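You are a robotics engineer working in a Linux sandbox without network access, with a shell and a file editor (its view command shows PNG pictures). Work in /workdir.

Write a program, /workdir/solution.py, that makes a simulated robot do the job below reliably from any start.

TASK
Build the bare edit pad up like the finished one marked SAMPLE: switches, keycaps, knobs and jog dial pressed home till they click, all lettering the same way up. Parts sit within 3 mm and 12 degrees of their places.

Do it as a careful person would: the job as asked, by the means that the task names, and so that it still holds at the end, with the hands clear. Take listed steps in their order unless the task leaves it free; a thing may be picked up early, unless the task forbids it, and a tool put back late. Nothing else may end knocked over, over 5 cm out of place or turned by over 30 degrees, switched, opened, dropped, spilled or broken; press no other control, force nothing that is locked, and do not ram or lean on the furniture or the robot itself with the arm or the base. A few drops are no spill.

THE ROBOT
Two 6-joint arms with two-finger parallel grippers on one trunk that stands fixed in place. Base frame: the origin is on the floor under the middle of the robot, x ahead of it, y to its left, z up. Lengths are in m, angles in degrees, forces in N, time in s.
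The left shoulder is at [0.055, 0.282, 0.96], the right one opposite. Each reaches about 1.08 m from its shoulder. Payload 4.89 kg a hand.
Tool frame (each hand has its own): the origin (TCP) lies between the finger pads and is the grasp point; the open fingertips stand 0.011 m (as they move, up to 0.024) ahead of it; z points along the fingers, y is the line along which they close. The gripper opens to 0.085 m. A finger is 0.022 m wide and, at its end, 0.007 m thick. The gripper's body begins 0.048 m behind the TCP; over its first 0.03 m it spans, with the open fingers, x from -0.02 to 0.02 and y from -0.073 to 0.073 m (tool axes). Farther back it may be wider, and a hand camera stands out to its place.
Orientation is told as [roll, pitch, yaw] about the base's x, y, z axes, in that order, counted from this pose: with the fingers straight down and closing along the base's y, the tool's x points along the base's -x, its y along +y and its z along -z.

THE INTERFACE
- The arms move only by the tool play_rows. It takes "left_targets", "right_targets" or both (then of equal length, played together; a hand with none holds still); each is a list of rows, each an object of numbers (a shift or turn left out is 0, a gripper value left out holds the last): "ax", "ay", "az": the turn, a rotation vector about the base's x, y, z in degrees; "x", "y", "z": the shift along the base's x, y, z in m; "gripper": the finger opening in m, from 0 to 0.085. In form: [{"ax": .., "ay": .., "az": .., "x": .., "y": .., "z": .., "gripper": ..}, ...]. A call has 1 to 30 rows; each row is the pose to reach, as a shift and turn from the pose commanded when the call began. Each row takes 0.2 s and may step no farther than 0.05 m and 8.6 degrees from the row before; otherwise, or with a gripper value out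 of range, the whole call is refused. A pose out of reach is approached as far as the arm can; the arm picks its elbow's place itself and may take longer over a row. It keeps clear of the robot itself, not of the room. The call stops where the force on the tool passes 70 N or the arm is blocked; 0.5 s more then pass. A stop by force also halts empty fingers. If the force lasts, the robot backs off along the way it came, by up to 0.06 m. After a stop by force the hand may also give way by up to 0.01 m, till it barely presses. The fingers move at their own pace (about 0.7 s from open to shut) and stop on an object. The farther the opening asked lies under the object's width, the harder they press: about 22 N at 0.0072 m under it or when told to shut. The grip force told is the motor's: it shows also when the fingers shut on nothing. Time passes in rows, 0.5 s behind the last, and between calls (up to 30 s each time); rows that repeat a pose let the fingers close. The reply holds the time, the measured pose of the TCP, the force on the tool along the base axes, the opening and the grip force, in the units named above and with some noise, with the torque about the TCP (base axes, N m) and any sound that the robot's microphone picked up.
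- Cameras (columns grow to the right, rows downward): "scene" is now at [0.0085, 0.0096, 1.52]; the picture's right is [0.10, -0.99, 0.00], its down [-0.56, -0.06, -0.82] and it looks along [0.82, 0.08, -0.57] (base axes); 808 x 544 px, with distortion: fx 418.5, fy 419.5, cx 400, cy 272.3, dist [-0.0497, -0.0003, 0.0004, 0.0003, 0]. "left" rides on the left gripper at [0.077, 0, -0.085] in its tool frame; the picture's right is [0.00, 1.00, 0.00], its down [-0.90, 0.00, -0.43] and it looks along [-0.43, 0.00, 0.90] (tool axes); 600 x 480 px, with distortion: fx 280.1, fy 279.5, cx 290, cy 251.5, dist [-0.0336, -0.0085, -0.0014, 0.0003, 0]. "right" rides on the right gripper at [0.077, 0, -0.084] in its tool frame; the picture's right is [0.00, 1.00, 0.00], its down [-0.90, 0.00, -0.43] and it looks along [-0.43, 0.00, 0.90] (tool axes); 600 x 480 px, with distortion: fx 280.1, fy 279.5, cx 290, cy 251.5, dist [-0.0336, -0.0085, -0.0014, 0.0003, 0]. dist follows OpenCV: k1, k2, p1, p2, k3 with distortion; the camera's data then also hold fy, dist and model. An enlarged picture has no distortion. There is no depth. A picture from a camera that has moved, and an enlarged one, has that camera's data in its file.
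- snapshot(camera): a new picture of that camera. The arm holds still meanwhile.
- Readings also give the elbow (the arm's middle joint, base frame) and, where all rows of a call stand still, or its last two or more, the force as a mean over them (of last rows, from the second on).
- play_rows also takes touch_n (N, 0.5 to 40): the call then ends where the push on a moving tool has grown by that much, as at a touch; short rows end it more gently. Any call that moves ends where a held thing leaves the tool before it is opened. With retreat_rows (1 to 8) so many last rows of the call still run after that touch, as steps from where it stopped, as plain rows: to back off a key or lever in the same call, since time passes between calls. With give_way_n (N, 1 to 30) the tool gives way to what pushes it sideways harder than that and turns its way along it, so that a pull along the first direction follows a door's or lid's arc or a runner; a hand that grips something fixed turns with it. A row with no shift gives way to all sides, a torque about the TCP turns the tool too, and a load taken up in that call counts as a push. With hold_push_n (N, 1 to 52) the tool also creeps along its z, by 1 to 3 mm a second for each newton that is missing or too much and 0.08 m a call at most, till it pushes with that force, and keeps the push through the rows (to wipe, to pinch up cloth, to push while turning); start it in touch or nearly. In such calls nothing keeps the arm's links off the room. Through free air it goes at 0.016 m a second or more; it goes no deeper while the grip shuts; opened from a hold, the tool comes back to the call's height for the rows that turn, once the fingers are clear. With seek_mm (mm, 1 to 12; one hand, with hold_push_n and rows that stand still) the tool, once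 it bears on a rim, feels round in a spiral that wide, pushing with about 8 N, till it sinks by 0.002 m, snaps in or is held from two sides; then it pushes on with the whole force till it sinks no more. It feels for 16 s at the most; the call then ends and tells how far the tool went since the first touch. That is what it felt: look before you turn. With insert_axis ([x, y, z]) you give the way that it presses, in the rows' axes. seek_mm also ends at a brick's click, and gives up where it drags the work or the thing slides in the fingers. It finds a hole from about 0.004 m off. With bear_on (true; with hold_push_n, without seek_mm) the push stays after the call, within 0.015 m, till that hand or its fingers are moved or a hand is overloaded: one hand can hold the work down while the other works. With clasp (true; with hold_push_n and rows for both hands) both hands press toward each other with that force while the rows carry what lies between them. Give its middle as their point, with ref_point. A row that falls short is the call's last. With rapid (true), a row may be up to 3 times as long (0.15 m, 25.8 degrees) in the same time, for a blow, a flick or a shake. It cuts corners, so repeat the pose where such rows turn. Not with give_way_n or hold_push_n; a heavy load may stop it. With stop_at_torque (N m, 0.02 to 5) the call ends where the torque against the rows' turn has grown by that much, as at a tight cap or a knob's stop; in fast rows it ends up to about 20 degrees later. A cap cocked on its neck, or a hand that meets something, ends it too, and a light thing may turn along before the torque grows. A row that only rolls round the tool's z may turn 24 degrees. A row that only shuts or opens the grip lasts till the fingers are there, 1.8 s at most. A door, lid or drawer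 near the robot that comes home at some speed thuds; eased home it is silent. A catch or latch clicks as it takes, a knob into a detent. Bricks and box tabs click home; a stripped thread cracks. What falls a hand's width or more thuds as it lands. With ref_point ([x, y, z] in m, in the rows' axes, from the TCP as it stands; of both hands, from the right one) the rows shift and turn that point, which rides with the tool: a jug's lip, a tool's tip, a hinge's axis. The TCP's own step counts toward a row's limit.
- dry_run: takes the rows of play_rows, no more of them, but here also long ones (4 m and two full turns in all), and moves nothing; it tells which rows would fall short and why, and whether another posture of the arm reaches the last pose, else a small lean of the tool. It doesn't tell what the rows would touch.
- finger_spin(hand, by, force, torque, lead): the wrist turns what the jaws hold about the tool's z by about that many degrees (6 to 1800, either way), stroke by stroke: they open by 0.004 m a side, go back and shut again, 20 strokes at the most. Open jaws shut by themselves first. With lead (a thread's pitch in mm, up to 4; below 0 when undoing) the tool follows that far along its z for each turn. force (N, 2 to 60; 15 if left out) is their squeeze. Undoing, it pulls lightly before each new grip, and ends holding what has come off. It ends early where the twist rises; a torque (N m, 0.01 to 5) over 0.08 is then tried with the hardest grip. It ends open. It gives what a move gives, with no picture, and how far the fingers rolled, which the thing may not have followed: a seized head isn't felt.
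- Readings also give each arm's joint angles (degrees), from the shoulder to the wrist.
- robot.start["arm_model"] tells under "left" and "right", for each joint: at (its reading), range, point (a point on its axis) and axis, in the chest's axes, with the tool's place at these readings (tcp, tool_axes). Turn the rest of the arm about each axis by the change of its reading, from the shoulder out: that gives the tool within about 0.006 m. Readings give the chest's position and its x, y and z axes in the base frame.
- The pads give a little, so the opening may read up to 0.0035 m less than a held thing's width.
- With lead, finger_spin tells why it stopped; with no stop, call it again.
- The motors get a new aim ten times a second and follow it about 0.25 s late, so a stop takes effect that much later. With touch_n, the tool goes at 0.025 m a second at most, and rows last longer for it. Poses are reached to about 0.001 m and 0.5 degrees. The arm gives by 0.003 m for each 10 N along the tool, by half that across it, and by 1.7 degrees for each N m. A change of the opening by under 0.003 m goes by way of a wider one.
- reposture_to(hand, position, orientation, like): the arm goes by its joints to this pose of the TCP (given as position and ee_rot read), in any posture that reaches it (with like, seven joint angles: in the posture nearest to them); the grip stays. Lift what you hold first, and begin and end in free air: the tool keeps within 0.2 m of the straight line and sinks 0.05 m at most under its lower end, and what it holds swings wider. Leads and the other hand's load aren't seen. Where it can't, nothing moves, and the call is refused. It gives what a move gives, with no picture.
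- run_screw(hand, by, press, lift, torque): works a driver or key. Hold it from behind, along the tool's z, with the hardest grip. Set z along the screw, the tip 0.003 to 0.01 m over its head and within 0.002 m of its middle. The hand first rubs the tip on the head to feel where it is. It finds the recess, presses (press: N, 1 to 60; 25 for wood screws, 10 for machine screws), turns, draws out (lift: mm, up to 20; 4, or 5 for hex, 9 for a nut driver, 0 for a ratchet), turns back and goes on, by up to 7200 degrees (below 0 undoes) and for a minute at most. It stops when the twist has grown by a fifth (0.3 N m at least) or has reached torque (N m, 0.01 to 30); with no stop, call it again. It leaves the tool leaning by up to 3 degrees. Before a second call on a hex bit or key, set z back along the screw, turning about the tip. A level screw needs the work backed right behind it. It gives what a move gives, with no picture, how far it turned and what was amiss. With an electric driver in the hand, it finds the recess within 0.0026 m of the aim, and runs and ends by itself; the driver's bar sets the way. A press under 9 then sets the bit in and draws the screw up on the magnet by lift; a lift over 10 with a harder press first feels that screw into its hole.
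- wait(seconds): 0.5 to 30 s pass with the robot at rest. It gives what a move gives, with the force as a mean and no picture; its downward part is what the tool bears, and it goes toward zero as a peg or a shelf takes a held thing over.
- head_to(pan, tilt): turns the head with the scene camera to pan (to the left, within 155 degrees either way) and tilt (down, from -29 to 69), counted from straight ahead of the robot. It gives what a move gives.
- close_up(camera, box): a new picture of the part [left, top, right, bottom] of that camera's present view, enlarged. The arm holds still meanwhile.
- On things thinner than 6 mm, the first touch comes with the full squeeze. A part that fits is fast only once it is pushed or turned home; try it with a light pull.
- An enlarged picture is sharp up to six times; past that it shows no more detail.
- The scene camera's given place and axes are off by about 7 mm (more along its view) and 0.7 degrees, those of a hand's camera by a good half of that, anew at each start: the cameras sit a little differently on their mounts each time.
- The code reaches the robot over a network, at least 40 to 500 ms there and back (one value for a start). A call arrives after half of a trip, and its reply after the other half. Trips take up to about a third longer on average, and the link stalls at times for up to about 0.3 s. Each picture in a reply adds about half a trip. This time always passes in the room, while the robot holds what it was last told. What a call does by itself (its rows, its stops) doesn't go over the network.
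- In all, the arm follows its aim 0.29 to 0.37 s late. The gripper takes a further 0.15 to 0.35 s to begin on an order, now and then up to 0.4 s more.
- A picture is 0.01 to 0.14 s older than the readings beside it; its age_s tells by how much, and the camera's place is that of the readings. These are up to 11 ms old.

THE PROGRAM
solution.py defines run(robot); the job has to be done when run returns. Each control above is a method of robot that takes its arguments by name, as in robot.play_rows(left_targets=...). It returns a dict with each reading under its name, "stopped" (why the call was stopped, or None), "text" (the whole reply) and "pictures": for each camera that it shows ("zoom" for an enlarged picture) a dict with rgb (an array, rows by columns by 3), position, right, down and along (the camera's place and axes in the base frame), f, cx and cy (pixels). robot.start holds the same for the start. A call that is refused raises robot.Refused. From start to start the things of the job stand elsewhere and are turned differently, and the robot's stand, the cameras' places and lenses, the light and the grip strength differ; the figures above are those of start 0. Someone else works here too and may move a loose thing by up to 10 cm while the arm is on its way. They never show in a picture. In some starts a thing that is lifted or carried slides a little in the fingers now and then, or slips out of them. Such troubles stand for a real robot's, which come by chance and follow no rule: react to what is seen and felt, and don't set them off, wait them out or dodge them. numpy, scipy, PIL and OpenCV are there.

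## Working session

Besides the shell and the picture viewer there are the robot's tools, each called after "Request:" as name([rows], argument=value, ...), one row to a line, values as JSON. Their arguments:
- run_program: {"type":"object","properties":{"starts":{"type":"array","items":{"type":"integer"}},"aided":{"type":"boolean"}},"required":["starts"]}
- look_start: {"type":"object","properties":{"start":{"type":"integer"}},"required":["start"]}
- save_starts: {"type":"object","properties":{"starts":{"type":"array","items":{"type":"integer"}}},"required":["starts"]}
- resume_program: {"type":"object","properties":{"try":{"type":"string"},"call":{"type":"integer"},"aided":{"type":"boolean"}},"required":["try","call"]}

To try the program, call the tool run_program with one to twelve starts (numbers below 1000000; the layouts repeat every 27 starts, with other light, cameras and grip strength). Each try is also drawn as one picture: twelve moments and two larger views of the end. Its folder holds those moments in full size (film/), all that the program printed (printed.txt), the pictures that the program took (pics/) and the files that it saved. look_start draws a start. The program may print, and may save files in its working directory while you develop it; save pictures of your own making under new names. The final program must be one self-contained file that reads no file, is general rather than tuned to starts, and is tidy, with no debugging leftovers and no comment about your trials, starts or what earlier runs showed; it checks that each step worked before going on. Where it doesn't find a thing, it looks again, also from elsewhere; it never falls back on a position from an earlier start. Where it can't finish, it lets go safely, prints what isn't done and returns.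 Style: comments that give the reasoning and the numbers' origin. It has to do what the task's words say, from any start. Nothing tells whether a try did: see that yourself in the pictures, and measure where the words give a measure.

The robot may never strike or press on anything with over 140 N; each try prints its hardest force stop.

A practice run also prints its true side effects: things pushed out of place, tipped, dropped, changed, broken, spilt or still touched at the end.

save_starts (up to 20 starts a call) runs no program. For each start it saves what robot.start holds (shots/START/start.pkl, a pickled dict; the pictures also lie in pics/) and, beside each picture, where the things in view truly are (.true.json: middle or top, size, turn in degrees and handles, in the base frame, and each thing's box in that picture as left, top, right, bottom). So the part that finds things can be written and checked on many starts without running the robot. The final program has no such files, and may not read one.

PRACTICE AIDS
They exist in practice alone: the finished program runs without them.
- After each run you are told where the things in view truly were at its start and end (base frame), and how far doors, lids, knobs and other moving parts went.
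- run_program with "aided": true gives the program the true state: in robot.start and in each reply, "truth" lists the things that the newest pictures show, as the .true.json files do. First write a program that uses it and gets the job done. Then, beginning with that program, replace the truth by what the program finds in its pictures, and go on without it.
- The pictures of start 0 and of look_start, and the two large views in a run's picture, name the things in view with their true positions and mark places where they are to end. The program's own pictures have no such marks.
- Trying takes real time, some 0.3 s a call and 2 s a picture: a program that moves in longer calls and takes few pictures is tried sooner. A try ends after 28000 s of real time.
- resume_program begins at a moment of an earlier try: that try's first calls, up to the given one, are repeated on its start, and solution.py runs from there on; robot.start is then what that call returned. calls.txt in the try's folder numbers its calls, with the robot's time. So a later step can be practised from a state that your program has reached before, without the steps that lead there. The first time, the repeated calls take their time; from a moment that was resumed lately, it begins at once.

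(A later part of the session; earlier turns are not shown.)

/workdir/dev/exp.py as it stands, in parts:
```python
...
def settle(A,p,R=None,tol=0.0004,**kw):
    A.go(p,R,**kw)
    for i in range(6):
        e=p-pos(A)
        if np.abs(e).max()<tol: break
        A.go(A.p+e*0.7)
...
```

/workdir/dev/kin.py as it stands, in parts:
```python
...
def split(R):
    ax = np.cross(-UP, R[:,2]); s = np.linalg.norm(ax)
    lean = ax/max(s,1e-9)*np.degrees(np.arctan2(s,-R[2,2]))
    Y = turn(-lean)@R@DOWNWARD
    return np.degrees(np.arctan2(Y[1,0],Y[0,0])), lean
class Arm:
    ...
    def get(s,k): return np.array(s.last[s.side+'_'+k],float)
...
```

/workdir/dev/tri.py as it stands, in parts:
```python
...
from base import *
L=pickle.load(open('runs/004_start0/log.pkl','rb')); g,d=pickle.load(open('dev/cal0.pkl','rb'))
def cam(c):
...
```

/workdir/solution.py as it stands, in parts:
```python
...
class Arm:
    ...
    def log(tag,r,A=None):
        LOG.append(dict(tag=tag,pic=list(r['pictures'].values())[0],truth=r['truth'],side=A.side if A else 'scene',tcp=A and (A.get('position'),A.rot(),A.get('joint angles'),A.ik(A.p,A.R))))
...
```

View /workdir/pics/a.png

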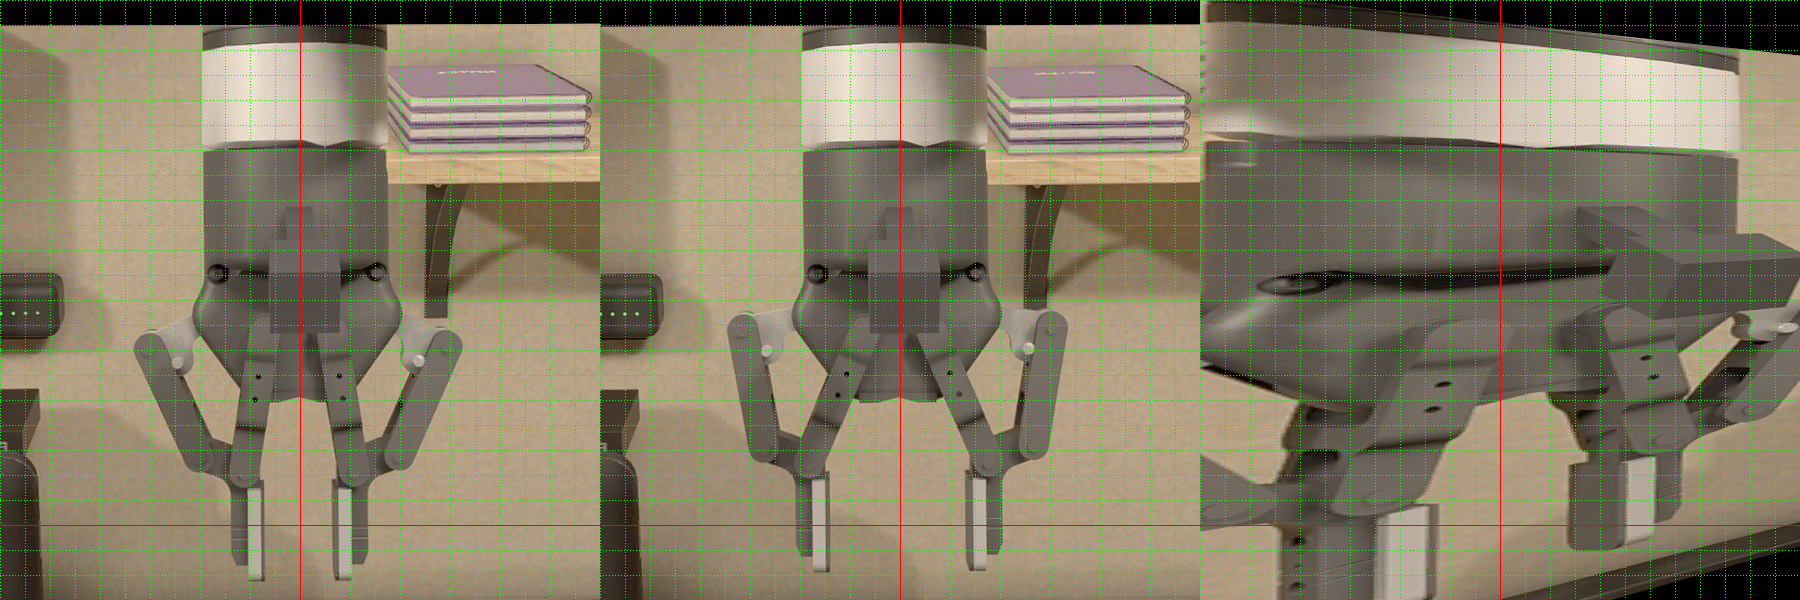

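```bash
cd /workdir; mkdir -p src; cat > src/a_geometry.py <<'EOF'
import itertools
from dataclasses import dataclass, field

import cv2
import numpy as np
from scipy import ndimage
from scipy.optimize import least_squares
from scipy.spatial import ConvexHull, cKDTree
from scipy.spatial.transform import Rotation

# ----------------------------------------------------------------------------
# Geometry. Lengths are in m, angles in degrees, poses are 4 x 4 matrices.
# ----------------------------------------------------------------------------

MM = 0.001
X, Y, UP = np.eye(3)
DOWNWARD = np.diag([-1.0, 1.0, -1.0])  # the tool's axes at roll, pitch, yaw 0


def turn(rotation_vector):
    return Rotation.from_rotvec(rotation_vector, degrees=True).as_matrix()


def turn_of(axes):
    return Rotation.from_matrix(axes).as_rotvec(degrees=True)


def norm(vectors):
    return np.linalg.norm(vectors, axis=-1)


def unit(vectors):
    return vectors / np.maximum(norm(vectors), 1e-12)[..., None]


def wrap(angle):
    return (angle + 180) % 360 - 180


def angle_between(a, b):
    return np.degrees(np.arccos(np.clip(unit(a) @ unit(b), -1, 1)))


def heading(vector):
    return np.degrees(np.arctan2(vector[1], vector[0]))


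def pose_of(place=(0, 0, 0), axes=np.eye(3)):
    pose = np.eye(4)
    pose[:3, :3], pose[:3, 3] = axes, place
    return pose


def shifted(pose, by):
    return pose_of(pose[:3, 3] + by, pose[:3, :3])


def inverse(pose):
    return np.linalg.inv(pose)


def apply(pose, points):
    return np.asarray(points) @ pose[:3, :3].T + pose[:3, 3]


def grid(reach, step, first=X, second=Y):
    """Offsets on a square grid in the plane of two directions, out to a radius."""
    ticks = np.arange(-round(reach / step), round(reach / step) + 1) * step
    offsets = (ticks[:, None, None] * first + ticks[:, None] * second).reshape(-1, 3)
    return offsets[norm(offsets) <= reach + step / 2]


EOF
cat > src/c_view.py <<'EOF'
# ----------------------------------------------------------------------------
# Pictures
# ----------------------------------------------------------------------------

class View:
    """A picture with its camera. `mount_error` leads from the camera's given
    pose to its true one; `screens` are solids (the fingers) that hide things."""

    def __init__(self, picture, mount_error=np.eye(4), screens=()):
        self.rgb = np.ascontiguousarray(picture["rgb"], np.uint8)
        axes = np.column_stack([picture[k] for k in ("right", "down", "along")])
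        self.given = pose_of(picture["position"], Rotation.from_matrix(axes).as_matrix())
        self.pose = self.given @ mount_error
        self.focal = np.array([picture["f"], picture.get("fy", picture["f"])], float)
        self.centre = np.array([picture["cx"], picture["cy"]], float)
        self.dist = np.array(picture.get("dist", np.zeros(5)), float)
        self.size = np.array(self.rgb.shape[1::-1])
        self.screens = screens

    @property
    def eye(self):
        return self.pose[:3, 3]

    def scale_at(self, point):
        """Pixels per m at a point."""
        return self.focal[0] / ((point - self.eye) @ self.pose[:3, 2])

    def project(self, points):
        local = (points - self.eye) @ self.pose[:3, :3]
        flat = local[..., :2] / np.maximum(local[..., 2:], 1e-4)
        if self.dist.any():
            # The polynomial folds back outside the picture, hence the limit.
            k1, k2, p1, p2, k3 = self.dist
            flat = np.clip(flat, -4, 4)
            r2 = np.minimum((flat ** 2).sum(-1, keepdims=True), 2.5)
            tangential = np.array([p2, p1])
            flat = flat * (1 + r2 * (k1 + r2 * (k2 + r2 * k3))
                           + 2 * (flat @ tangential)[..., None]) + r2 * tangential
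        return self.centre + self.focal * flat

    def on_level(self, pixels, height):
        """Where the rays through pixels meet the level plane at a height."""
        flat = (np.reshape(pixels, (-1, 2)) - self.centre) / self.focal
        if self.dist.any():
            flat = cv2.undistortPoints(flat[:, None], np.eye(3), self.dist)[:, 0]
        rays = np.column_stack([flat, np.ones(len(flat))]) @ self.pose[:3, :3].T
        return self.eye + rays * (height - self.eye[2]) / np.minimum(rays[:, 2:], -1e-3)

    def shows(self, pixels, margin=0):
        return np.all((pixels >= margin) & (pixels <= self.size - 1 - margin), axis=-1)

    def sample(self, image, points):
        """An image of this view's size, read at a two-dimensional array of points."""
        pixels = self.project(points).astype(np.float32)
        return cv2.remap(image, pixels, None, cv2.INTER_LINEAR)


EOF
cat > src/e_pad.py <<'EOF'
def dark_squares(view):
    """Middles and sides of the dark patches that would be squares if they lay
    level, as they would measure 1 m below the camera."""
    grey = cv2.GaussianBlur(cv2.cvtColor(view.rgb, cv2.COLOR_RGB2GRAY), (0, 0), 0.7)
    found = []
    for level in np.geomspace(8, 200, 26):
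        outlines, _ = cv2.findContours((grey < level).astype(np.uint8), cv2.RETR_LIST,
                                       cv2.CHAIN_APPROX_NONE)
        for outline in outlines:
            if not 80 < -cv2.contourArea(outline, oriented=True) < 20000:
                continue
            flat = view.on_level(outline, view.eye[2] - 1)[:, :2].astype(np.float32) / MM
            sides = cv2.minAreaRect(flat)[1]
            moments = cv2.moments(flat)
            if min(sides) > 0.82 * max(sides) and moments["m00"] > 0.86 * np.prod(sides):
                middle = np.array([moments["m10"], moments["m01"]]) / moments["m00"]
                found.append(np.r_[middle, np.sqrt(moments["m00"])] * MM)
    # A square shows at many grey levels: keep the median of its outlines.
    found, squares = np.reshape(found, (-1, 3)), []
    while len(found):
        same = norm(found[:, :2] - found[0, :2]) < 0.3 * found[0, 2]
        squares.append(np.median(found[same], axis=0))
        found = found[~same]
    return np.reshape(squares, (-1, 3))


def find_sockets(view):
    """The bare pad's pose from the pattern of its sockets, and the pixel of each
    socket that shows (by its number); or None. The pattern's apparent size gives
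    the height. It looks alike after a half turn, which the caller has to settle."""
    squares = dark_squares(view)
    if len(squares) < 6:
        return None
    spots = squares[:, :2] @ [1, 1j]
    pattern = SOCKETS[:, :2] @ [1, 1j]
    best = None
    for (a, b), ends in itertools.product(itertools.permutations(range(len(spots)), 2),
                                          ((0, 3), (1, 2))):
        factor = (spots[b] - spots[a]) / (pattern[ends[1]] - pattern[ends[0]])
        if not 12 * MM < squares[a, 2] / abs(factor) < 17 * MM:
            continue
        expected = spots[a] + factor * (pattern - pattern[ends[0]])
        misses = np.abs(expected[:, None] - spots) / abs(factor)
        cost = np.minimum(misses.min(1), 2 * MM).sum()
        seen = misses.min(1) < 2 * MM
        if seen.sum() >= 7 and (best is None or cost < best[0]):
            best = cost, np.flatnonzero(seen), spots[misses.argmin(1)[seen]]
    if best is None:
        return None
    _, numbers, spots = best
    factor, origin = np.polyfit(pattern[numbers], spots, 1)
    below = view.eye[2] - 1
    place = view.eye + ([origin.real, origin.imag, below] - view.eye) / abs(factor)
    pixels = view.project(np.column_stack([spots.real, spots.imag, np.full(len(spots), below)]))
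    return pose_of(place, turn(UP * np.angle(factor, deg=True))), dict(zip(numbers, pixels))


def half_turned(pad, sockets):
    """The other reading of the same pattern of sockets."""
    about_middle = pose_of(2 * SOCKETS.mean(0), turn(UP * 180))
    return pad @ about_middle, {len(SOCKETS) - 1 - n: pixel for n, pixel in sockets.items()}


def solve_mount(sightings, pad):
    """The camera's mount error and the pad's pose that explain the sockets in
    several views at once, and the worst miss left (m)."""
    def unpack(x):
        return (pose_of(x[:3] * MM, turn(x[3:6])),
                pad @ pose_of(x[6:9] * MM, turn(UP * x[9])))

    def misses(x):
        mount_error, pose = unpack(x)
        rows = []
        for view, sockets in sightings:
            view.pose = view.given @ mount_error
            expected = view.project(apply(pose, SOCKETS[list(sockets)]))
            rows.append((expected - list(sockets.values())) / view.scale_at(pose[:3, 3]))
        return np.concatenate(rows).ravel() / MM

    # A faint pull toward the given mount, scaled by its stated error.
    spread = np.array([4, 4, 4, 0.4, 0.4, 0.4])
    x = least_squares(lambda x: np.r_[misses(x), 0.05 * x[:6] / spread], np.zeros(10),
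                      loss="soft_l1", f_scale=0.15).x
    return (*unpack(x), np.abs(misses(x)).max() * MM)


EOF
cat > dev/tcal.py <<'EOF'
import glob,pickle,time
for f in ('a_geometry','c_view','e_pad'): exec(open(f'src/{f}.py').read())
SOCKETS=np.array([[-74.5+23*i,y,0] for y in (20,-20) for i in range(4)])*MM
np.set_printoptions(suppress=True,precision=2,linewidth=200)
CAL={}
for f in sorted(glob.glob('runs/00[89]*/log.pkl')):
    L=pickle.load(open(f,'rb')); tp=[t for t in L[0]['truth'] if 'pad' in t['name']][0]
    T=np.array([*tp['centre'][:2],0.804]); t0=time.time()
    def fix(r): return r if abs(wrap(heading(r[0][:3,0])-tp['yaw']))<90 else half_turned(*r)
    s=f[5:16]
    for l in L:
        if l['tag']=='sz':
            r=find_sockets(View(l['pic'])); s+=' '+(str((fix(r)[0][:3,3]-T)/MM) if r else '-')
    print(s,round(time.time()-t0,1))
    for side in ('left','right'):
        S=[];n=[]
        for l in L:
            if l['tag']=='cal' and l['side']==side:
                v=View(l['pic']); r=find_sockets(v); n.append(len(r[1]) if r else 0)
                if r: r=fix(r); S.append((v,r[1])); pad=r[0]
        m,pad,e=solve_mount(S,pad); CAL[f,side]=m; CAL[f,'pad']=pad
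        B=np.array([apply(View(l['pic']).given@inverse(pose_of([.077,0,-.0847],np.array([[0,-.9026,-.4305],[1,0,0],[0,-.4305,.9026]]))),[0,0,0])-l['tcp'][0] for l in L if l['side']==side])/MM
        A=np.mean([l['tcp'][1].T@View(l['pic']).given[:3,:3] for l in L if l['side']==side],0)
        print('   ',side[0],n,'pad',(pad[:3,3]-T)/MM,round(heading(pad[:3,0]),2),'mount',m[:3,3]/MM,turn_of(m[:3,:3]),'miss %.2f'%(e/MM),'bias',B.mean(0),B.std(0).max().round(2),'%.4f'%A[2,1])
pickle.dump(CAL,open('dev/cal.pkl','wb'))
EOF
python3 dev/tcal.py
```

```text
008_start29 - [13.16 10.78  8.88] - - 0.1
    l [8, 7, 8, 8] pad [-0.31 -0.86  0.19] -90.05 mount [ 3.24 -0.57  3.81] [ 0.61 -0.15 -0.16] miss 0.43 bias [-0.35 -0.22 -0.41] 0.34 -0.4309
    r [8, 8, 8, 8] pad [ 0.06 -1.24  2.09] -89.94 mount [-1.24  1.62 -0.04] [0.22 0.06 0.07] miss 0.94 bias [-0.09 -0.91  1.78] 0.2 -0.4311
008_start30 - [-1.89  2.35 -5.07] [-1.4   2.47 -5.42] - 0.1
    l [8, 8, 8, 8] pad [ 0.93 -0.73  0.37] -89.66 mount [ 2.14  4.75 -5.31] [-0.18  0.64 -0.33] miss 0.22 bias [ 0.9  -0.17 -0.56] 0.5 -0.4301
    r [8, 8, 8, 8] pad [-1.46 -1.73  6.86] -90.28 mount [2.94 5.19 4.71] [ 0.1  -0.33  0.08] miss 0.18 bias [0.73 0.48 1.71] 0.31 -0.4303
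008_start46 - [-8.01  3.24  9.09] [-8.04  3.28  8.99] - 0.1
    l [8, 8, 8, 8] pad [ 0.75  0.42 -0.51] 55.5 mount [ 4.13 -4.82  0.06] [ 0.15  0.05 -0.01] miss 0.10 bias [ 0.62  0.26 -0.52] 0.25 -0.4297
    r [8, 8, 8, 7] pad [0.67 0.94 1.49] 55.35 mount [ 3.31 -1.92  4.38] [-0.16  0.04 -0.02] miss 0.14 bias [0.58 0.68 1.42] 0.31 -0.4302
009_start27 - [-7.84 -4.35 13.36] [-7.83 -4.37 13.39] - 0.1
    l [8, 8, 8, 8] pad [ 0.29 -0.08 -0.6 ] -90.03 mount [ 0.99  1.72 -3.35] [-0.17 -0.21 -0.29] miss 0.13 bias [ 0.62  0.56 -0.47] 0.19 -0.4295
    r [8, 8, 8, 8] pad [0.04 0.33 2.19] -89.84 mount [-1.35 -8.61  0.88] [ 0.37  0.32 -0.01] miss 0.08 bias [0.17 0.97 1.36] 0.29 -0.4296
009_start32 - [ 1.29 15.81 -4.06] - - 0.1
    l [8, 8, 8, 8] pad [-0.42 -0.29 -0.5 ] -90.03 mount [ 1.1   1.13 -1.92] [ 0.23  0.01 -0.28] miss 0.31 bias [-0.34  0.37 -0.57] 0.38 -0.4303
    r [8, 8, 8, 8] pad [-1.13 -0.64  2.8 ] -90.05 mount [-0.95  1.19  0.37] [ 0.15 -0.14  0.26] miss 0.12 bias [-1.    0.27  1.77] 0.43 -0.4298
009_start37 - [-0.85 -5.3  -2.96] [-0.98 -5.41 -2.94] - 0.1
    l [8, 8, 8, 8] pad [-0.45 -0.8   0.09] -90.28 mount [ 7.16 -0.94  4.7 ] [-0.14 -0.34  0.3 ] miss 0.61 bias [-0.32 -0.02 -0.56] 0.68 -0.4301
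    r [8, 8, 8, 8] pad [ 0.39 -0.85  0.32] -89.99 mount [0.74 0.84 6.12] [ 0.28 -0.28  0.14] miss 0.10 bias [-0.01 -0.45  1.4 ] 0.2 -0.4307
009_start41 - [  6.51 -12.78 -10.91] [  6.75 -12.76 -11.07] - 0.1
    l [8, 8, 8, 8] pad [-0.71 -1.38  0.18] -90.42 mount [0.79 1.47 6.58] [ 0.15 -0.51 -0.14] miss 0.37 bias [-0.37 -0.68 -0.46] 0.35 -0.4305
    r [8, 8, 8, 8] pad [ 0.17 -1.71  2.41] -90.37 mount [ 0.77 -1.5  -1.3 ] [0.04 0.23 0.03] miss 0.08 bias [ 0.46 -1.09  1.74] 0.33 -0.4302
009_start42 - [ -1.02  11.43 -20.98] - - 0.1
    l [8, 8, 8, 8] pad [ 0.07 -1.73  0.03] -90.22 mount [ 3.18 -0.29 -0.37] [ 0.65 -0.24 -0.27] miss 0.51 bias [ 0.41 -0.7  -0.58] 0.31 -0.4302
    r [8, 8, 8, 8] pad [ 0.75 -1.28  1.76] -90.36 mount [ 0.02 -1.19 -7.26] [-0.07 -0.06 -0.05] miss 0.22 bias [ 0.97 -0.43  1.87] 0.21 -0.4300
009_start43 - [-5.27  0.95  6.06] [-6.47  0.7   7.  ] - 0.1
    l [8, 8, 8, 8] pad [ 0.76 -1.14  0.16] -89.54 mount [-1.64  2.33 -5.19] [ 0.72 -0.21  0.17] miss 0.17 bias [ 0.71 -0.49 -0.5 ] 0.2 -0.4308
    r [8, 8, 8, 8] pad [ 0.75 -0.72  3.45] -89.72 mount [-0.9   0.85 -4.17] [-0.13 -0.25  0.63] miss 0.13 bias [1.23 0.13 1.88] 0.35 -0.4308
009_start47 - [ 3.22  4.65 -1.46] [ 3.1   4.59 -1.34] - 0.1
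    l [8, 7, 8, 8] pad [-0.16 -1.23 -0.86] -90.04 mount [ 6.02  0.6  -3.71] [-0.02 -0.27  0.19] miss 0.14 bias [-0.18 -0.55 -0.34] 0.2 -0.4298
    r [8, 8, 8, 8] pad [ 0.33 -1.12  1.57] -89.88 mount [-6.5   3.16 -1.91] [-0.36  0.09  0.13] miss 0.28 bias [ 0.45 -0.54  1.09] 0.36 -0.4299
009_start51 - [-5.32  1.28 32.41] [-5.6   1.33 32.61] - 0.1
    l [8, 8, 8, 8] pad [-0.74 -0.39  0.05] -90.21 mount [ 1.24 -0.41 -6.55] [-0.09  0.12 -0.12] miss 0.30 bias [-0.52  0.17 -0.42] 0.24 -0.4299
    r [8, 8, 8, 8] pad [-0.6  -0.74  1.9 ] -89.82 mount [-3.02 -1.81 -1.17] [0.41 0.06 0.04] miss 0.07 bias [-0.56 -0.32  1.48] 0.34 -0.4308
009_start52 - [ 8.23  1.2  -3.18] [ 7.91  1.17 -2.91] - 0.1
    l [8, 7, 8, 8] pad [-0.   -0.4   0.09] -177.04 mount [-0.5  -3.93 -1.06] [-0.28 -0.23  0.09] miss 0.13 bias [ 0.67 -0.17 -0.58] 0.27 -0.4295
    r [8, 8, 8, 8] pad [0.26 0.22 2.38] -176.96 mount [ 0.86 -2.43 -3.61] [ 0.2  -0.17 -0.22] miss 0.15 bias [1.   0.41 1.89] 0.29 -0.4292
```

```bash
cd /workdir; cat > dev/t.py <<'EOF'
import glob,pickle,time
for f in ('a_geometry','c_view','e_pad'): exec(open(f'src/{f}.py').read())
np.set_printoptions(suppress=True,precision=2,linewidth=200)
M0=pose_of([.077,0,-.0847],np.array([[0,-.9026,-.4305],[1,0,0],[0,-.4305,.9026]]))
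for f in sorted(glob.glob('runs/00[89]*/log.pkl'))[1:7:2]:
    L=pickle.load(open(f,'rb'))
    for side in ('left','right'):
        D=[(pose_of(*l['tcp'][:2]),View(l['pic']).given) for l in L if l['side']==side]
        def res(x):
            o=[]
            for T,G in D:
                P=T@pose_of(x[:3]*MM)@M0@pose_of(axes=turn(x[3:6])); o.append(np.r_[(P[:3,3]+x[6:9]*MM-G[:3,3])/MM, 3*turn_of(turn(x[9:])@P[:3,:3]@G[:3,:3].T)])
            return np.ravel(o)
        r=least_squares(res,np.zeros(12)); print(f[5:16],side[0],r.x,r.fun.reshape(-1,6).std(0)*[1,1,1,1/3,1/3,1/3])
        if '37' in f and side=='left':
            for T,G in D: print('    ',T[:3,3],(G[:3,3]-(T@M0)[:3,3])/MM,turn_of(G[:3,:3]@(T@M0)[:3,:3].T))
EOF
python3 dev/t.py
```

```text
008_start30 l [-0.38 -0.22 -0.2   0.    0.03 -0.04  0.7  -0.05 -0.74 -0.    0.03 -0.  ] [0.16 0.53 0.26 0.05 0.03 0.05]
008_start30 r [-0.22 -0.02 -0.17 -0.   -0.1   0.18  0.71  0.41  1.53 -0.06 -0.    0.24] [0.16 0.2  0.29 0.05 0.05 0.05]
009_start27 l [-0.18  0.01  0.05  0.02 -0.05  0.11  0.57  0.45 -0.35  0.04  0.06  0.17] [0.12 0.2  0.15 0.05 0.04 0.02]
009_start27 r [ 0.05 -0.03  0.42  0.02 -0.07  0.18  0.33  0.83  1.86  0.03  0.08  0.24] [0.18 0.11 0.33 0.03 0.02 0.04]
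009_start37 l [-0.34 -0.04 -0.9   0.05 -0.04  0.03 -0.47 -0.05 -1.45  0.04 -0.04  0.07] [0.38 0.38 0.62 0.03 0.05 0.03]
     [0.89 0.19 1.01] [ 0.68  0.12 -2.  ] [ 0.    0.13 -0.  ]
     [0.9  0.19 0.92] [-0.68 -0.11 -0.23] [ 0.05 -0.06 -0.  ]
     [0.83 0.21 0.92] [-0.66  0.13 -0.25] [ 0.04 -0.03  0.04]
     [0.89 0.19 0.92] [-0.53  0.28 -0.6 ] [-0.   -0.09  0.07]
     [0.89 0.15 0.97] [-0.03 -0.07 -0.2 ] [ 0.01  0.01 -0.  ]
     [0.89 0.33 0.98] [-0.54 -1.03  0.04] [ 0.07 -0.02  0.06]
     [0.9  0.51 0.97] [-0.49  0.04 -0.5 ] [ 0.04 -0.01  0.03]
009_start37 r [-0.09  0.09  0.07  0.   -0.   -0.02 -0.09 -0.57  1.41  0.02 -0.02 -0.01] [0.2  0.23 0.22 0.05 0.03 0.03]
```

```bash
cd /workdir; cat > dev/tcol.py <<'EOF'
import glob,pickle,time
for f in ('a_geometry','c_view','e_pad'): exec(open(f'src/{f}.py').read())
SOCKETS=np.array([[-74+23*i,y,0] for y in (20,-20) for i in range(4)])*MM
np.set_printoptions(suppress=True,precision=2,linewidth=200)
CAL=pickle.load(open('dev/cal.pkl','rb'))
from collections import defaultdict
S=defaultdict(list)
def feat(rgb):
    l=np.log(rgb.astype(float)+8); return np.stack([l[...,0]-l[...,1],l[...,1]-l[...,2],l.max(-1)],-1)
for f in sorted(glob.glob('runs/00[89]*/log.pkl')):
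    L=pickle.load(open(f,'rb')); pad=CAL[f,'pad']
    off=[pad[:3,3]+pad[:3,:3]@SOCKETS.mean(0)-apply(r[0],SOCKETS.mean(0)) for r in (find_sockets(View(l['pic'])) for l in L if l['tag']=='sz') if r][0]
    for l in L:
        if l['tag'] not in('wide','sz'): continue
        v=View(l['pic'],CAL[f,l['side']]) if l['tag']=='wide' else View(l['pic'])
        if l['tag']=='sz': v.pose=shifted(v.pose,off)
        F=feat(cv2.GaussianBlur(v.rgb,(0,0),.8))
        u=v.project(pad[:3,3]+[0,0,-.024]+grid(0.5,0.005)*[0.25,1,1]); u=u[v.shows(u)].astype(int)
        d=F[u[:,1],u[:,0]]; d=d[(d[:,0]>.1)&(d[:,1]>.2)&(d[:,2]>4.3)]; desk=np.median(d,0); S['desk'+l['tag']].append(desk); S['desk lo'].append(np.percentile(d,8,axis=0)-desk); S['desk hi'].append(np.percentile(d,96,axis=0)-desk)
        for t in l['truth']:
            if t['tilt']: continue
            P=np.array(t['centre']); R=turn(UP*t['yaw'])
            pts={'cap':[[0,4.5,5.5],[0,-4.5,5.5],[3,4.5,5.5],[-3,-4.5,5.5]],'tch':[[5.3,0,4],[-5.3,0,4],[0,5.3,4],[0,-5.3,4]],'pad':[[15,0,6],[15,30,6],[15,-30,6]]}[t['name'][-3:]]
            u=v.project(P+np.array(pts+[[0,0,4]])@R.T*MM).round().astype(int)
            if v.shows(u).all() and (l['tag']=='sz' or u[:,1].max()<295):
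                S[t['name']].append(np.median(F[u[:-1,1],u[:-1,0]],0)-desk)
                if 'switch' in t['name']: S['stem'].append(F[u[-1,1],u[-1,0]]-desk)
for k,v in S.items(): print('%14s'%k,len(v),*np.percentile(v,[0,5,50,95,100],axis=0).T)
EOF
python3 dev/tcol.py
```

```text
        desksz 48 [0.22 0.23 0.29 0.39 0.39] [0.47 0.48 0.54 0.58 0.6 ] [4.72 4.74 5.11 5.3  5.34]
       desk lo 120 [-0.12 -0.09 -0.05 -0.03 -0.03] [-0.26 -0.22 -0.14 -0.07 -0.03] [-0.75 -0.68 -0.56 -0.29 -0.1 ]
       desk hi 120 [0.03 0.03 0.07 0.13 0.15] [0.04 0.04 0.06 0.14 0.48] [0.01 0.09 0.15 0.24 0.29]
    key switch 406 [-0.22 -0.19 -0.14 -0.04  0.29] [-1.14 -0.36 -0.33 -0.29 -0.13] [-0.33 -0.08  0.09  0.21  0.29]
          stem 406 [-0.22 -0.2   0.81  1.22  1.47] [-1.11 -0.37 -0.23 -0.07  0.05] [-0.73 -0.49 -0.22  0.21  0.32]
 bare edit pad 64 [-0.27 -0.27 -0.25 -0.23 -0.22] [-0.48 -0.47 -0.45 -0.44 -0.42] [-1.06 -1.05 -0.93 -0.8  -0.76]
   mark keycap 46 [0.15 0.22 0.35 0.4  0.41] [0.28 0.32 0.84 1.17 1.22] [-0.17 -0.08  0.16  0.26  0.32]
    rec keycap 61 [0.59 0.64 0.86 1.13 1.15] [-0.39 -0.36 -0.32 -0.25 -0.19] [-0.16 -0.13  0.04  0.14  0.18]
   stop keycap 66 [-0.24 -0.22 -0.19 -0.11 -0.08] [-0.47 -0.46 -0.42 -0.25 -0.23] [-1.59 -1.49 -1.2  -0.38  0.06]
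   loop keycap 59 [-0.25 -0.12 -0.08 -0.06 -0.03] [0.33 0.6  0.94 1.28 1.38] [-0.21  0.    0.17  0.25  0.28]
   undo keycap 49 [-0.81 -0.79 -0.7  -0.48 -0.3 ] [-1.11 -1.09 -1.02 -0.86 -0.65] [-0.34 -0.3  -0.16 -0.03  0.09]
   solo keycap 65 [0.14 0.17 0.23 0.3  0.31] [-1.26 -1.22 -1.09 -0.97 -0.87] [-0.71 -0.38 -0.16 -0.04  0.05]
   play keycap 61 [-1.18 -1.15 -1.   -0.86 -0.54] [0.05 0.14 0.21 0.26 0.27] [-0.52 -0.38 -0.21 -0.05  0.  ]
      deskwide 72 [0.23 0.24 0.27 0.31 0.33] [0.47 0.48 0.52 0.54 0.56] [5.   5.05 5.25 5.42 5.56]
```

```bash
cd /workdir; cat > dev/t.py <<'EOF'
exec(open('dev/tcol.py').read().split('for f in sorted')[0])
rows=[]
for f,idx in (('runs/009_start37/log.pkl',(1,3,10,17)),('runs/008_start30/log.pkl',(2,4,9,18))):
    L=pickle.load(open(f,'rb')); a=[];b=[];c=[]
    for i in idx:
        rgb=L[i]['pic']['rgb']; l=np.log(cv2.GaussianBlur(rgb.astype('f4'),(0,0),.8)+3); F=np.stack([l[...,0]-l[...,1],l[...,1]-l[...,2],l.max(-1)],-1)
        d=F.reshape(-1,3); d=d[(d[:,0]>.1)&(d[:,1]>.3)&(d[:,2]>4.6)]; F-=np.median(d,0)
        vis=np.stack([128+F[...,0]*250,128+F[...,1]*250,200+F[...,2]*150],-1).clip(0,255).astype('u1')
        a.append(cv2.resize(rgb,(480,340),interpolation=cv2.INTER_AREA)); b.append(cv2.resize(vis,(480,340),interpolation=cv2.INTER_AREA))
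    rows+= [np.hstack(a),np.hstack(b)]
cv2.imwrite('pics/a.png',np.vstack(rows)[...,::-1])
EOF
python3 dev/t.py
```

```text
(no output)
```

View /workdir/pics/a.png

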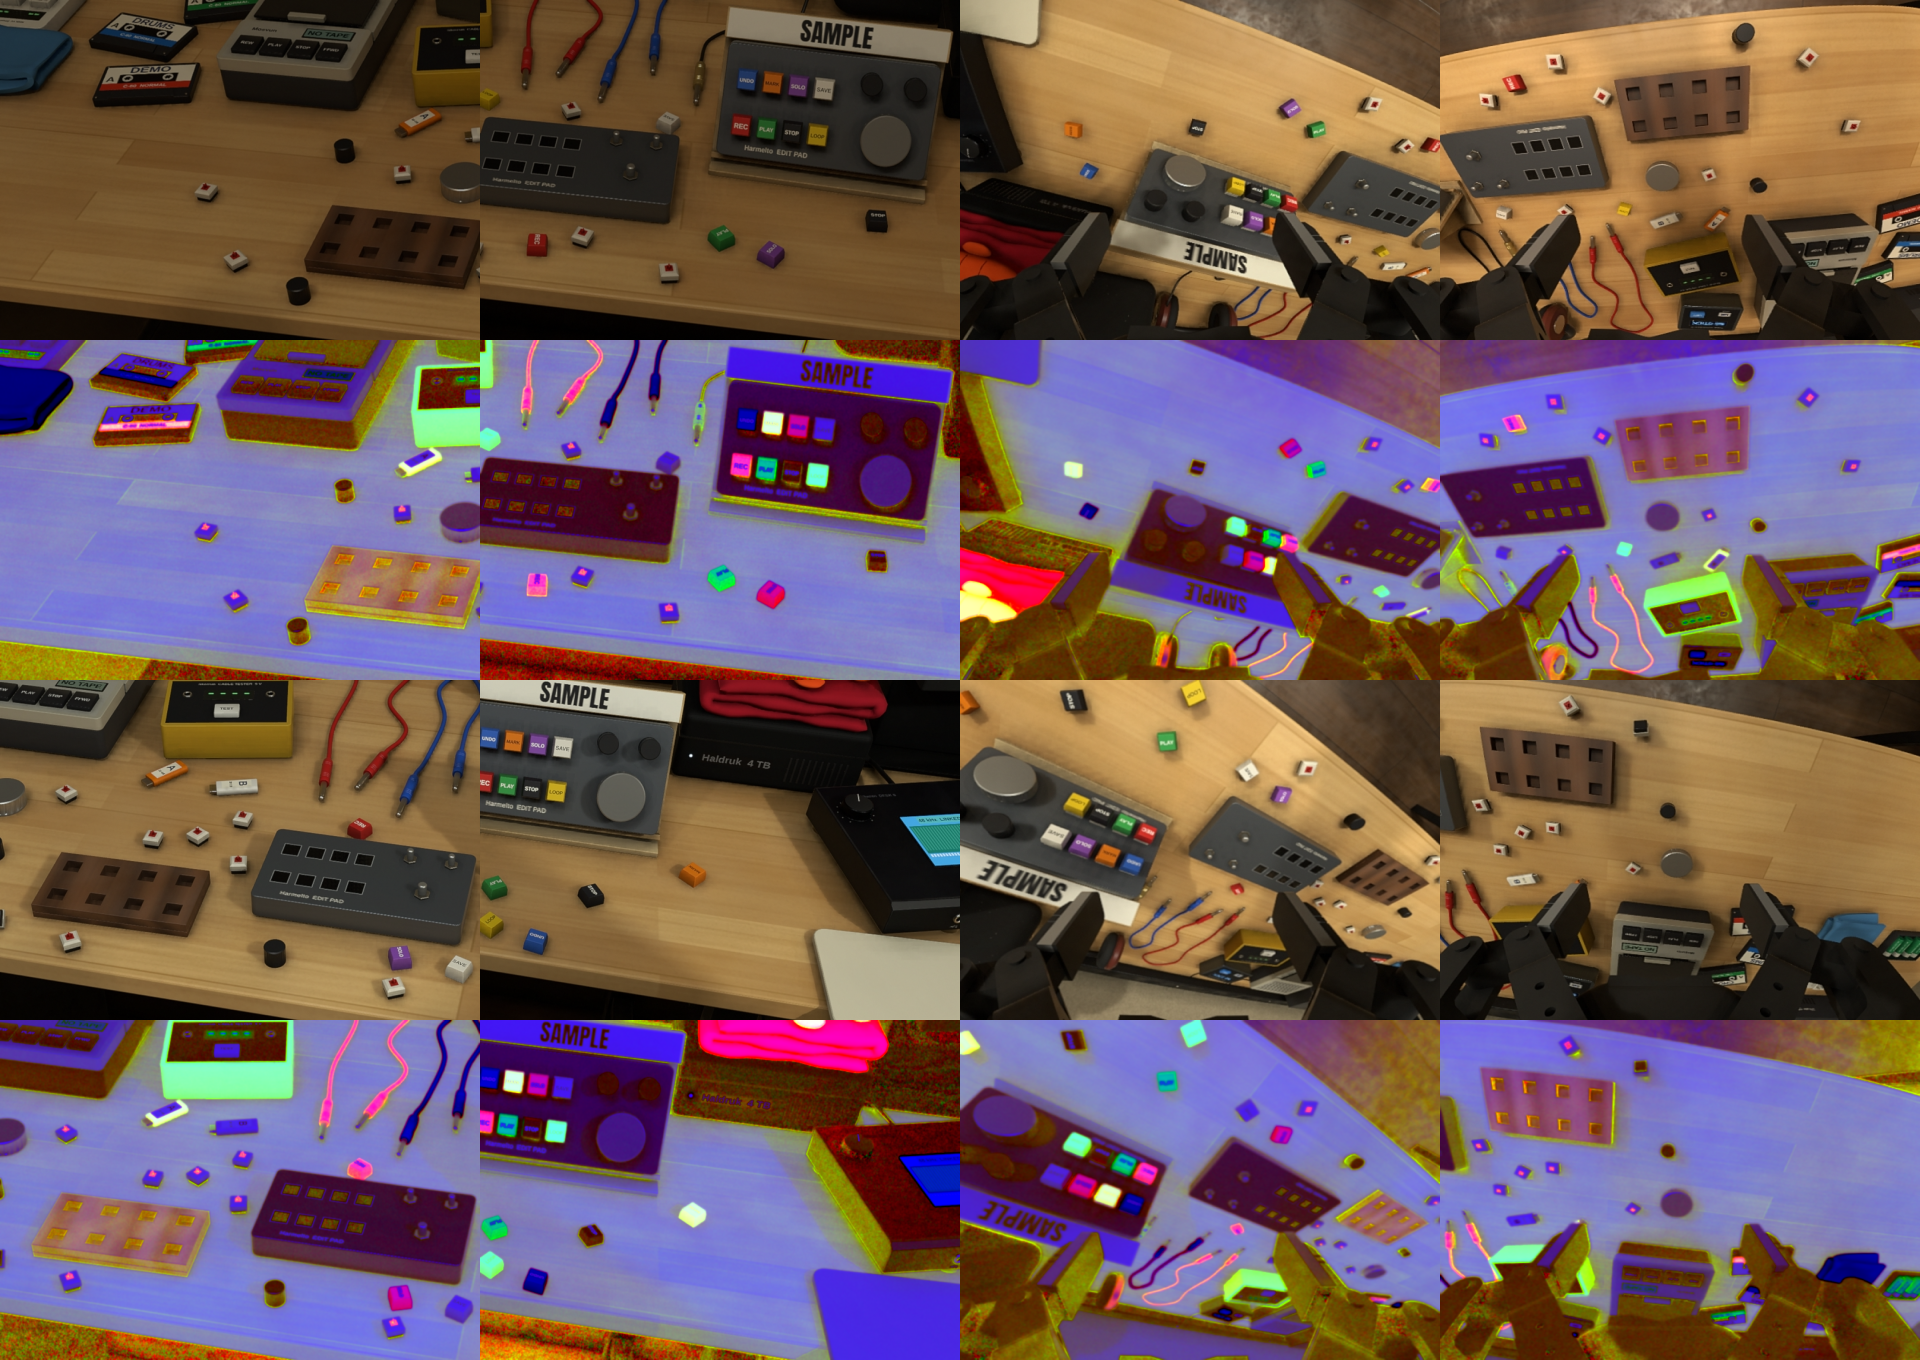

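```bash
cd /workdir; cat > src/b_shapes.py <<'EOF'
# ----------------------------------------------------------------------------
# Shapes. Sizes were measured on the kit in calibrated close-ups.
# ----------------------------------------------------------------------------

@dataclass
class Shape:
    """Convex bodies, given by points on their edges and faces."""
    edges: np.ndarray    # rows: point, direction, and the normal if it is on a round wall
    faces: np.ndarray    # rows: point, colour number
    hulls: list          # each body's corners
    planes: list         # each body's bounding planes

    def __add__(self, other):
        return Shape(np.vstack([self.edges, other.edges]), np.vstack([self.faces, other.faces]),
                     self.hulls + other.hulls, self.planes + other.planes)

    def at(self, place):
        return Shape(self.edges + np.r_[place, np.zeros(6)], self.faces + np.r_[place, 0],
                     [hull + place for hull in self.hulls],
                     [p - np.outer(p[:, :3] @ place, [0, 0, 0, 1]) for p in self.planes])

    @property
    def corners(self):
        return np.vstack(self.hulls)

    def in_sight(self, points, eye):
        """Whether the ray from each point to the eye misses all bodies. They are
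        shrunk a little, so that a body's own near surface hides nothing."""
        clear = np.ones(len(points), bool)
        for planes in self.planes:
            outside = points @ planes[:, :3].T + planes[:, 3] + 0.1 * MM
            rate = (eye - points) @ planes[:, :3].T + 1e-12
            crossing = -outside / rate
            enters = np.where(rate < 0, crossing, 0).max(1).clip(0)
            clear &= enters >= np.where(rate > 0, crossing, 1).min(1)
        return clear

    def edges_seen(self, eye):
        points, directions, normals = np.hsplit(self.edges, 3)
        # A round wall makes an edge only where the view grazes it.
        seen = np.abs((normals * unit((eye - points) * [1, 1, 0])).sum(1)) < np.sin(np.pi / ROUND)
        seen[seen] = self.in_sight(points[seen], eye)
        return points[seen], directions[seen]


# Colours as log(red / green) and log(green / blue), less those of the desk's
# wood: that takes out the camera's colour cast and most of the shading.
TINTS = {"desk": (0.0, -0.03), "white": (-0.15, -0.37), "black": (-0.24, -0.47),
         "red": (0.9, -0.3), "orange": (0.35, 0.8), "yellow": (-0.08, 0.9),
         "green": (-1.0, 0.2), "blue": (-0.7, -1.02), "purple": (0.23, -1.1)}
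COLOURS = {name: number for number, name in enumerate(TINTS)}
ROUND = 24  # sides of a round body


def body(colour, rings, sides=4, soft=(), longer=0.0, pitch=2.0, blunt=1.0):
    """An upright square or round body from rings of (half width, height), in mm.
    One ring alone is a printed patch. `soft` rings make no visible edge; nor do
    the last `blunt` mm before a corner. `longer` adds to the half width in x."""
    angles = (np.arange(sides) + 0.5) * 2 * np.pi / sides
    outward = np.column_stack([np.cos(angles), np.sin(angles), np.zeros(sides)])
    if sides == 4:
        outward = np.sign(outward)
    loops = np.array([outward * [half + longer, half, 0] + UP * z for half, z in rings])
    edges = []

    def add_edge(a, b, spare, normal=(0, 0, 0)):
        length = norm(b - a) - 2 * spare
        count = max(1, round(length / pitch))
        for along in spare + (np.arange(count) + 0.5) / count * length:
            edges.append(np.r_[(a + unit(b - a) * along) * MM, unit(b - a), normal])

    for loop in np.delete(loops, soft, axis=0):
        for a, b, out in zip(loop, np.roll(loop, 1, axis=0), outward):
            if sides == 4:
                add_edge(a, b, blunt)
            else:
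                edges.append(np.r_[a * MM, np.cross(UP, out), 0, 0, 0])
    for lower, upper in zip(loops, loops[1:]):
        for a, b, out in zip(lower, upper, outward):
            if b[2] - a[2] > pitch and blunt <= pitch / 2:
                add_edge(a, b, 0, out * (sides != 4))

    girdles = [loops[i] * [0.75, 0.75, 1] for i in (0, -1)] + list((loops[1:] + loops[:-1]) / 2)
    faces = np.vstack([g * share + np.roll(g, 1, axis=0) * (1 - share)
                       for g in girdles for share in (0.2, 0.5, 0.8)]) * MM
    hulls = [loops.reshape(-1, 3) * MM] if len(rings) > 1 else []
    return Shape(np.reshape(edges, (-1, 9)),
                 np.column_stack([faces, np.full(len(faces), COLOURS[colour])]), hulls,
                 [np.unique(ConvexHull(hull).equations.round(7), axis=0) for hull in hulls])


EOF
cat > src/d_fit.py <<'EOF'
# ----------------------------------------------------------------------------
# Fitting a shape's edges to pictures
# ----------------------------------------------------------------------------

FAINT = 0.02  # change of log brightness per pixel that wood grain and noise stay under


def log_picture(rgb, blur):
    """The offset keeps the grain of dark areas from looking like edges."""
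    return cv2.GaussianBlur(np.log(rgb.astype(np.float32) + 25), (0, 0), blur)


def edge_pixels(view, shape, pose):
    """The shape's visible edge points, their pixels and the edges' normals there."""
    points, directions = shape.edges_seen(apply(inverse(pose), view.eye))
    pixels = view.project(apply(pose, points))
    along = unit(view.project(apply(pose, points + 0.1 * MM * directions)) - pixels)
    return points, pixels, along[:, ::-1] * [-1, 1]


def search(view, shape, poses, offsets, slack):
    """Tries each pose at each offset. Gives (score, pose at its best offset), best
    first; an edge counts if one of its direction lies within `slack` of it."""
    shrink = min(1.0, 1.5 / (slack * view.scale_at(poses[0][:3, 3])))
    small = cv2.resize(view.rgb, None, fx=shrink, fy=shrink, interpolation=cv2.INTER_AREA)
    dv, du = np.gradient(log_picture(small, 0.7), axis=(0, 1))
    bins = 12
    across = np.array([norm(du * np.cos(a) + dv * np.sin(a))
                       for a in np.arange(bins) * np.pi / bins])
    across = (across - np.roll(across, bins // 2, axis=0)).clip(0)
    evidence = ndimage.maximum_filter(across / (across + 2 * FAINT), (1, 3, 3))
    # What is hidden or outside the picture speaks neither for nor against a pose.
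    evidence = ndimage.gaussian_filter(evidence, (0, 0.8, 0.8)) - 0.3
    evidence *= cv2.resize(view.unhidden, small.shape[1::-1])
    evidence = np.pad(evidence, ((0, 0), (1, 1), (1, 1)))

    results = []
    for pose in poses:
        points, _, normals = edge_pixels(view, shape, pose)
        thin = slice(None, None, len(points) // 250 + 1)
        slot = np.round(np.arctan2(*normals[thin].T[::-1]) * bins / np.pi).astype(int) % bins
        pixels = (view.project(apply(pose, points[thin]) + offsets[:, None]) + 0.5) * shrink + 1
        pixels = pixels.clip(0, np.array(evidence.shape[:0:-1]) - 1).astype(int)
        scores = evidence[slot, pixels[..., 1], pixels[..., 0]].mean(1)
        results.append((scores.max(), shifted(pose, offsets[scores.argmax()])))
    return sorted(results, key=lambda result: -result[0])


def nearest_edges(view, shape, pose, reach):
    """For each visible edge point: the point, its normal in the picture, the way
    (pixels) along it to the likeliest edge, and how clear that edge is (0 to 1)."""
    points, pixels, normals = edge_pixels(view, shape, pose)
    reach = max(reach * view.scale_at(pose[:3, 3]), 1.2)
    seen = view.shows(pixels)
    points, pixels, normals = points[seen], pixels[seen], normals[seen]
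    if not len(points):
        return points, normals, np.zeros(0), np.zeros(0)
    steps = np.arange(-round(4 * reach) - 2, round(4 * reach) + 3) * 0.5
    lines = (pixels[:, None] + steps[:, None] * normals[:, None]).astype(np.float32)
    slope = norm(np.gradient(cv2.remap(view.logs, lines, None, cv2.INTER_CUBIC,
                                       borderMode=cv2.BORDER_REPLICATE), 0.5, axis=1))
    before, here, after = slope[:, :-2], slope[:, 1:-1], slope[:, 2:]
    clarity = here ** 2 / (here ** 2 + FAINT ** 2) * (here > before) * (here >= after)
    liking = clarity * here ** 0.3 * np.exp(-0.5 * (steps[1:-1] / reach) ** 2)
    peak = np.arange(len(points)), liking.argmax(1)
    bend = np.minimum(before[peak] - 2 * here[peak] + after[peak], -1e-9)
    ways = steps[1:-1][peak[1]] + np.clip(0.25 * (before[peak] - after[peak]) / bend, -0.3, 0.3)
    return points, normals, ways, clarity[peak]


def agreement(view, shape, pose, slack=0.3 * MM):
    """The share of the shape's visible edges that the picture shows in place."""
    _, _, ways, clarity = nearest_edges(view, shape, pose, slack)
    slack = max(slack * view.scale_at(pose[:3, 3]), 1.0)
    return (clarity * np.exp(-0.5 * (ways / slack) ** 2)).sum() / max(len(ways), 30)


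def refine(views, shape, pose, slides=(X, Y), turns=(UP,), reach=1.0 * MM):
    """Draws a nearly right pose onto the pictures' edges, moving it only along
    `slides` and about `turns`. The reach narrows as the fit closes in."""
    radius = norm(shape.corners).max()

    def moved(x):  # all unknowns in mm, a turn as the way of the shape's rim
        spin = np.degrees(x[len(slides):] * MM / radius) @ np.reshape(turns, (-1, 3))
        return pose_of(pose[:3, 3] + x[:len(slides)] @ np.array(slides) * MM,
                       turn(spin) @ pose[:3, :3])

    nudges = np.eye(len(slides) + len(turns)) * 0.1
    for near in np.geomspace(reach, 0.25 * MM, 6):
        stiffness, pull = np.eye(len(nudges)) * 0.02, np.zeros(len(nudges))
        for view in views:
            points, normals, ways, clarity = nearest_edges(view, shape, pose, near)
            per_mm = view.scale_at(pose[:3, 3]) * MM
            pixels = view.project(apply(pose, points))
            rates = np.array([((view.project(apply(moved(x), points)) - pixels) * normals).sum(1)
                              for x in nudges]) / (0.1 * per_mm)
            weights = clarity / (1 + (ways / max(near / MM * per_mm, 1.0)) ** 2)
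            stiffness += (rates * weights) @ rates.T
            pull += (rates * weights) @ ways / per_mm
        pose = moved(np.linalg.solve(stiffness, pull))
    return pose


EOF
python3 - <<'EOF'
s=open('/workdir/src/c_view.py').read()
s=s.replace('''pose to its true one; `screens` are solids (the fingers) that hide things."""''','''pose to its true one; `screens` are the corners of bodies that block the view."""''')
s=s.replace('''        self.screens = screens
''','''        self.logs = log_picture(self.rgb, 1.0)
        self.unhidden = np.ones(self.rgb.shape[:2], np.uint8)
        for corners in screens:
            outline = self.project(corners).clip(-9999, 9999).astype(np.int32)
            cv2.fillConvexPoly(self.unhidden, cv2.convexHull(outline), 0)
''')
s=s.replace('''    def shows(self, pixels, margin=0):
        return np.all((pixels >= margin) & (pixels <= self.size - 1 - margin), axis=-1)
''','''    def shows(self, pixels):
        inside = np.clip(pixels, 3, self.size - 4)
        columns, rows = inside.astype(int).T
        return np.all(inside == pixels, axis=-1) & (self.unhidden[rows, columns] > 0)
''')
open('/workdir/src/c_view.py','w').write(s)
EOF
cat > dev/tdim.py <<'EOF'
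import glob,pickle,time
for f in ('a_geometry','b_shapes','c_view','d_fit','e_pad'): exec(open(f'src/{f}.py').read())
np.set_printoptions(suppress=True,precision=2,linewidth=200)
g,d=pickle.load(open('dev/cal0.pkl','rb')); M=pose_of(d[:3],turn(np.degrees(d[3:6])))
L=pickle.load(open('runs/004_start0/log.pkl','rb'))+pickle.load(open('runs/007_start0/log.pkl','rb'))
def V(l):
    p=dict(l['pic']); p['position']=p['position']-np.array([.17,.65,-.53])*MM; return View(p,M)
def draw(v,shape,pose):
    im=cv2.resize(v.rgb,None,fx=1.5,fy=1.5,interpolation=cv2.INTER_CUBIC)
    for u in edge_pixels(v,shape,pose)[1]: cv2.circle(im,tuple(((u+.5)*1.5-.5).round().astype(int)),1,(0,255,0),-1)
    c=(v.project(pose[:3,3]+UP*.007)*1.5).astype(int); return cv2.getRectSubPix(im,(430,400),tuple(map(float,c)))
cases={'switch':(lambda q:body('black',[(q[0],0),(q[0],q[1])])+body('white',[(q[2],q[1]),(q[2],q[3]),(q[4],q[5])])+body('red',[(q[6],q[5])]),[6.9,5,7.8,9.5,6.4,11,3.5],[.684,.231],16),
'cap':(lambda q:body('red',[(q[0],0),(q[0],q[1]),(q[2],q[3])],soft=[1]),[9,4,7.6,11.4],[.679,.133],155),
'knob':(lambda q:body('black',[(q[0],0),(q[0],q[1]),(q[2],q[3])],ROUND),[9.5,15,8.6,16],[.7825,.542],0),
'dial':(lambda q:body('white',[(q[0],0),(q[0],q[1]),(q[2],q[3])],ROUND),[22,14,21,15],[.844,.288],0)}
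rows=[]
for k,(mk,q,xy,yaw) in cases.items():
    vs=[V(l) for l in L if l['tag']==k]; q=np.array(q,float); pose=pose_of([*xy,.78],turn(UP*yaw))
    for it in range(6):
        sh=mk(q); pose=refine(vs,sh,pose,turns=(UP,) if yaw else ())
        A=[];b=[]
        for v in vs:
            pts,n,w,c=nearest_edges(v,sh,pose,(.6 if it<2 else .3)*MM); idx=cKDTree(sh.edges[:,:3]).query(pts)[1]; u=v.project(apply(pose,pts))
            J=[]
            for e in np.eye(len(q))*1e-3:
                E=mk(q+e).edges
                J.append(((v.project(apply(pose,E[cKDTree(E[:,:3]).query(pts)[1],:3]))-u)*n).sum(1)/1e-3)
            wt=np.sqrt(c/(1+(w/2)**2)); A.append(np.array(J).T*wt[:,None]); b.append(w*wt)
        q=q+np.linalg.lstsq(np.vstack(A+[np.eye(len(q))*3]),np.concatenate(b+[np.zeros(len(q))]),rcond=None)[0]
    print(k,q,pose[:3,3]/MM,heading(pose[:3,0]),[round(agreement(v,mk(q),pose),2) for v in vs])
    rows.append(np.hstack([draw(v,mk(q),pose) for v in vs]))
cv2.imwrite('pics/a.png',np.vstack(rows)[...,::-1])
EOF
python3 dev/tdim.py
```

```text
switch [ 6.79  5.35  7.79  9.89  5.97 11.61  3.47] [683.98 231.04 780.  ] 16.21074413398776 [np.float64(0.84), np.float64(0.85), np.float64(0.89), np.float64(0.84)]
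cap [ 8.79  5.42  7.57 11.28] [679.53 132.85 780.  ] 154.80681629106152 [np.float64(0.91), np.float64(0.9), np.float64(0.82), np.float64(0.88)]
knob [ 9.43 15.65  8.48 16.48] [782.3  542.04 780.  ] 0.0 [np.float64(0.83), np.float64(0.88), np.float64(0.89), np.float64(0.89)]
dial [21.91 14.43 20.97 15.29] [844.48 287.54 780.  ] 0.0 [np.float64(0.88), np.float64(0.85), np.float64(0.9), np.float64(0.89)]
```

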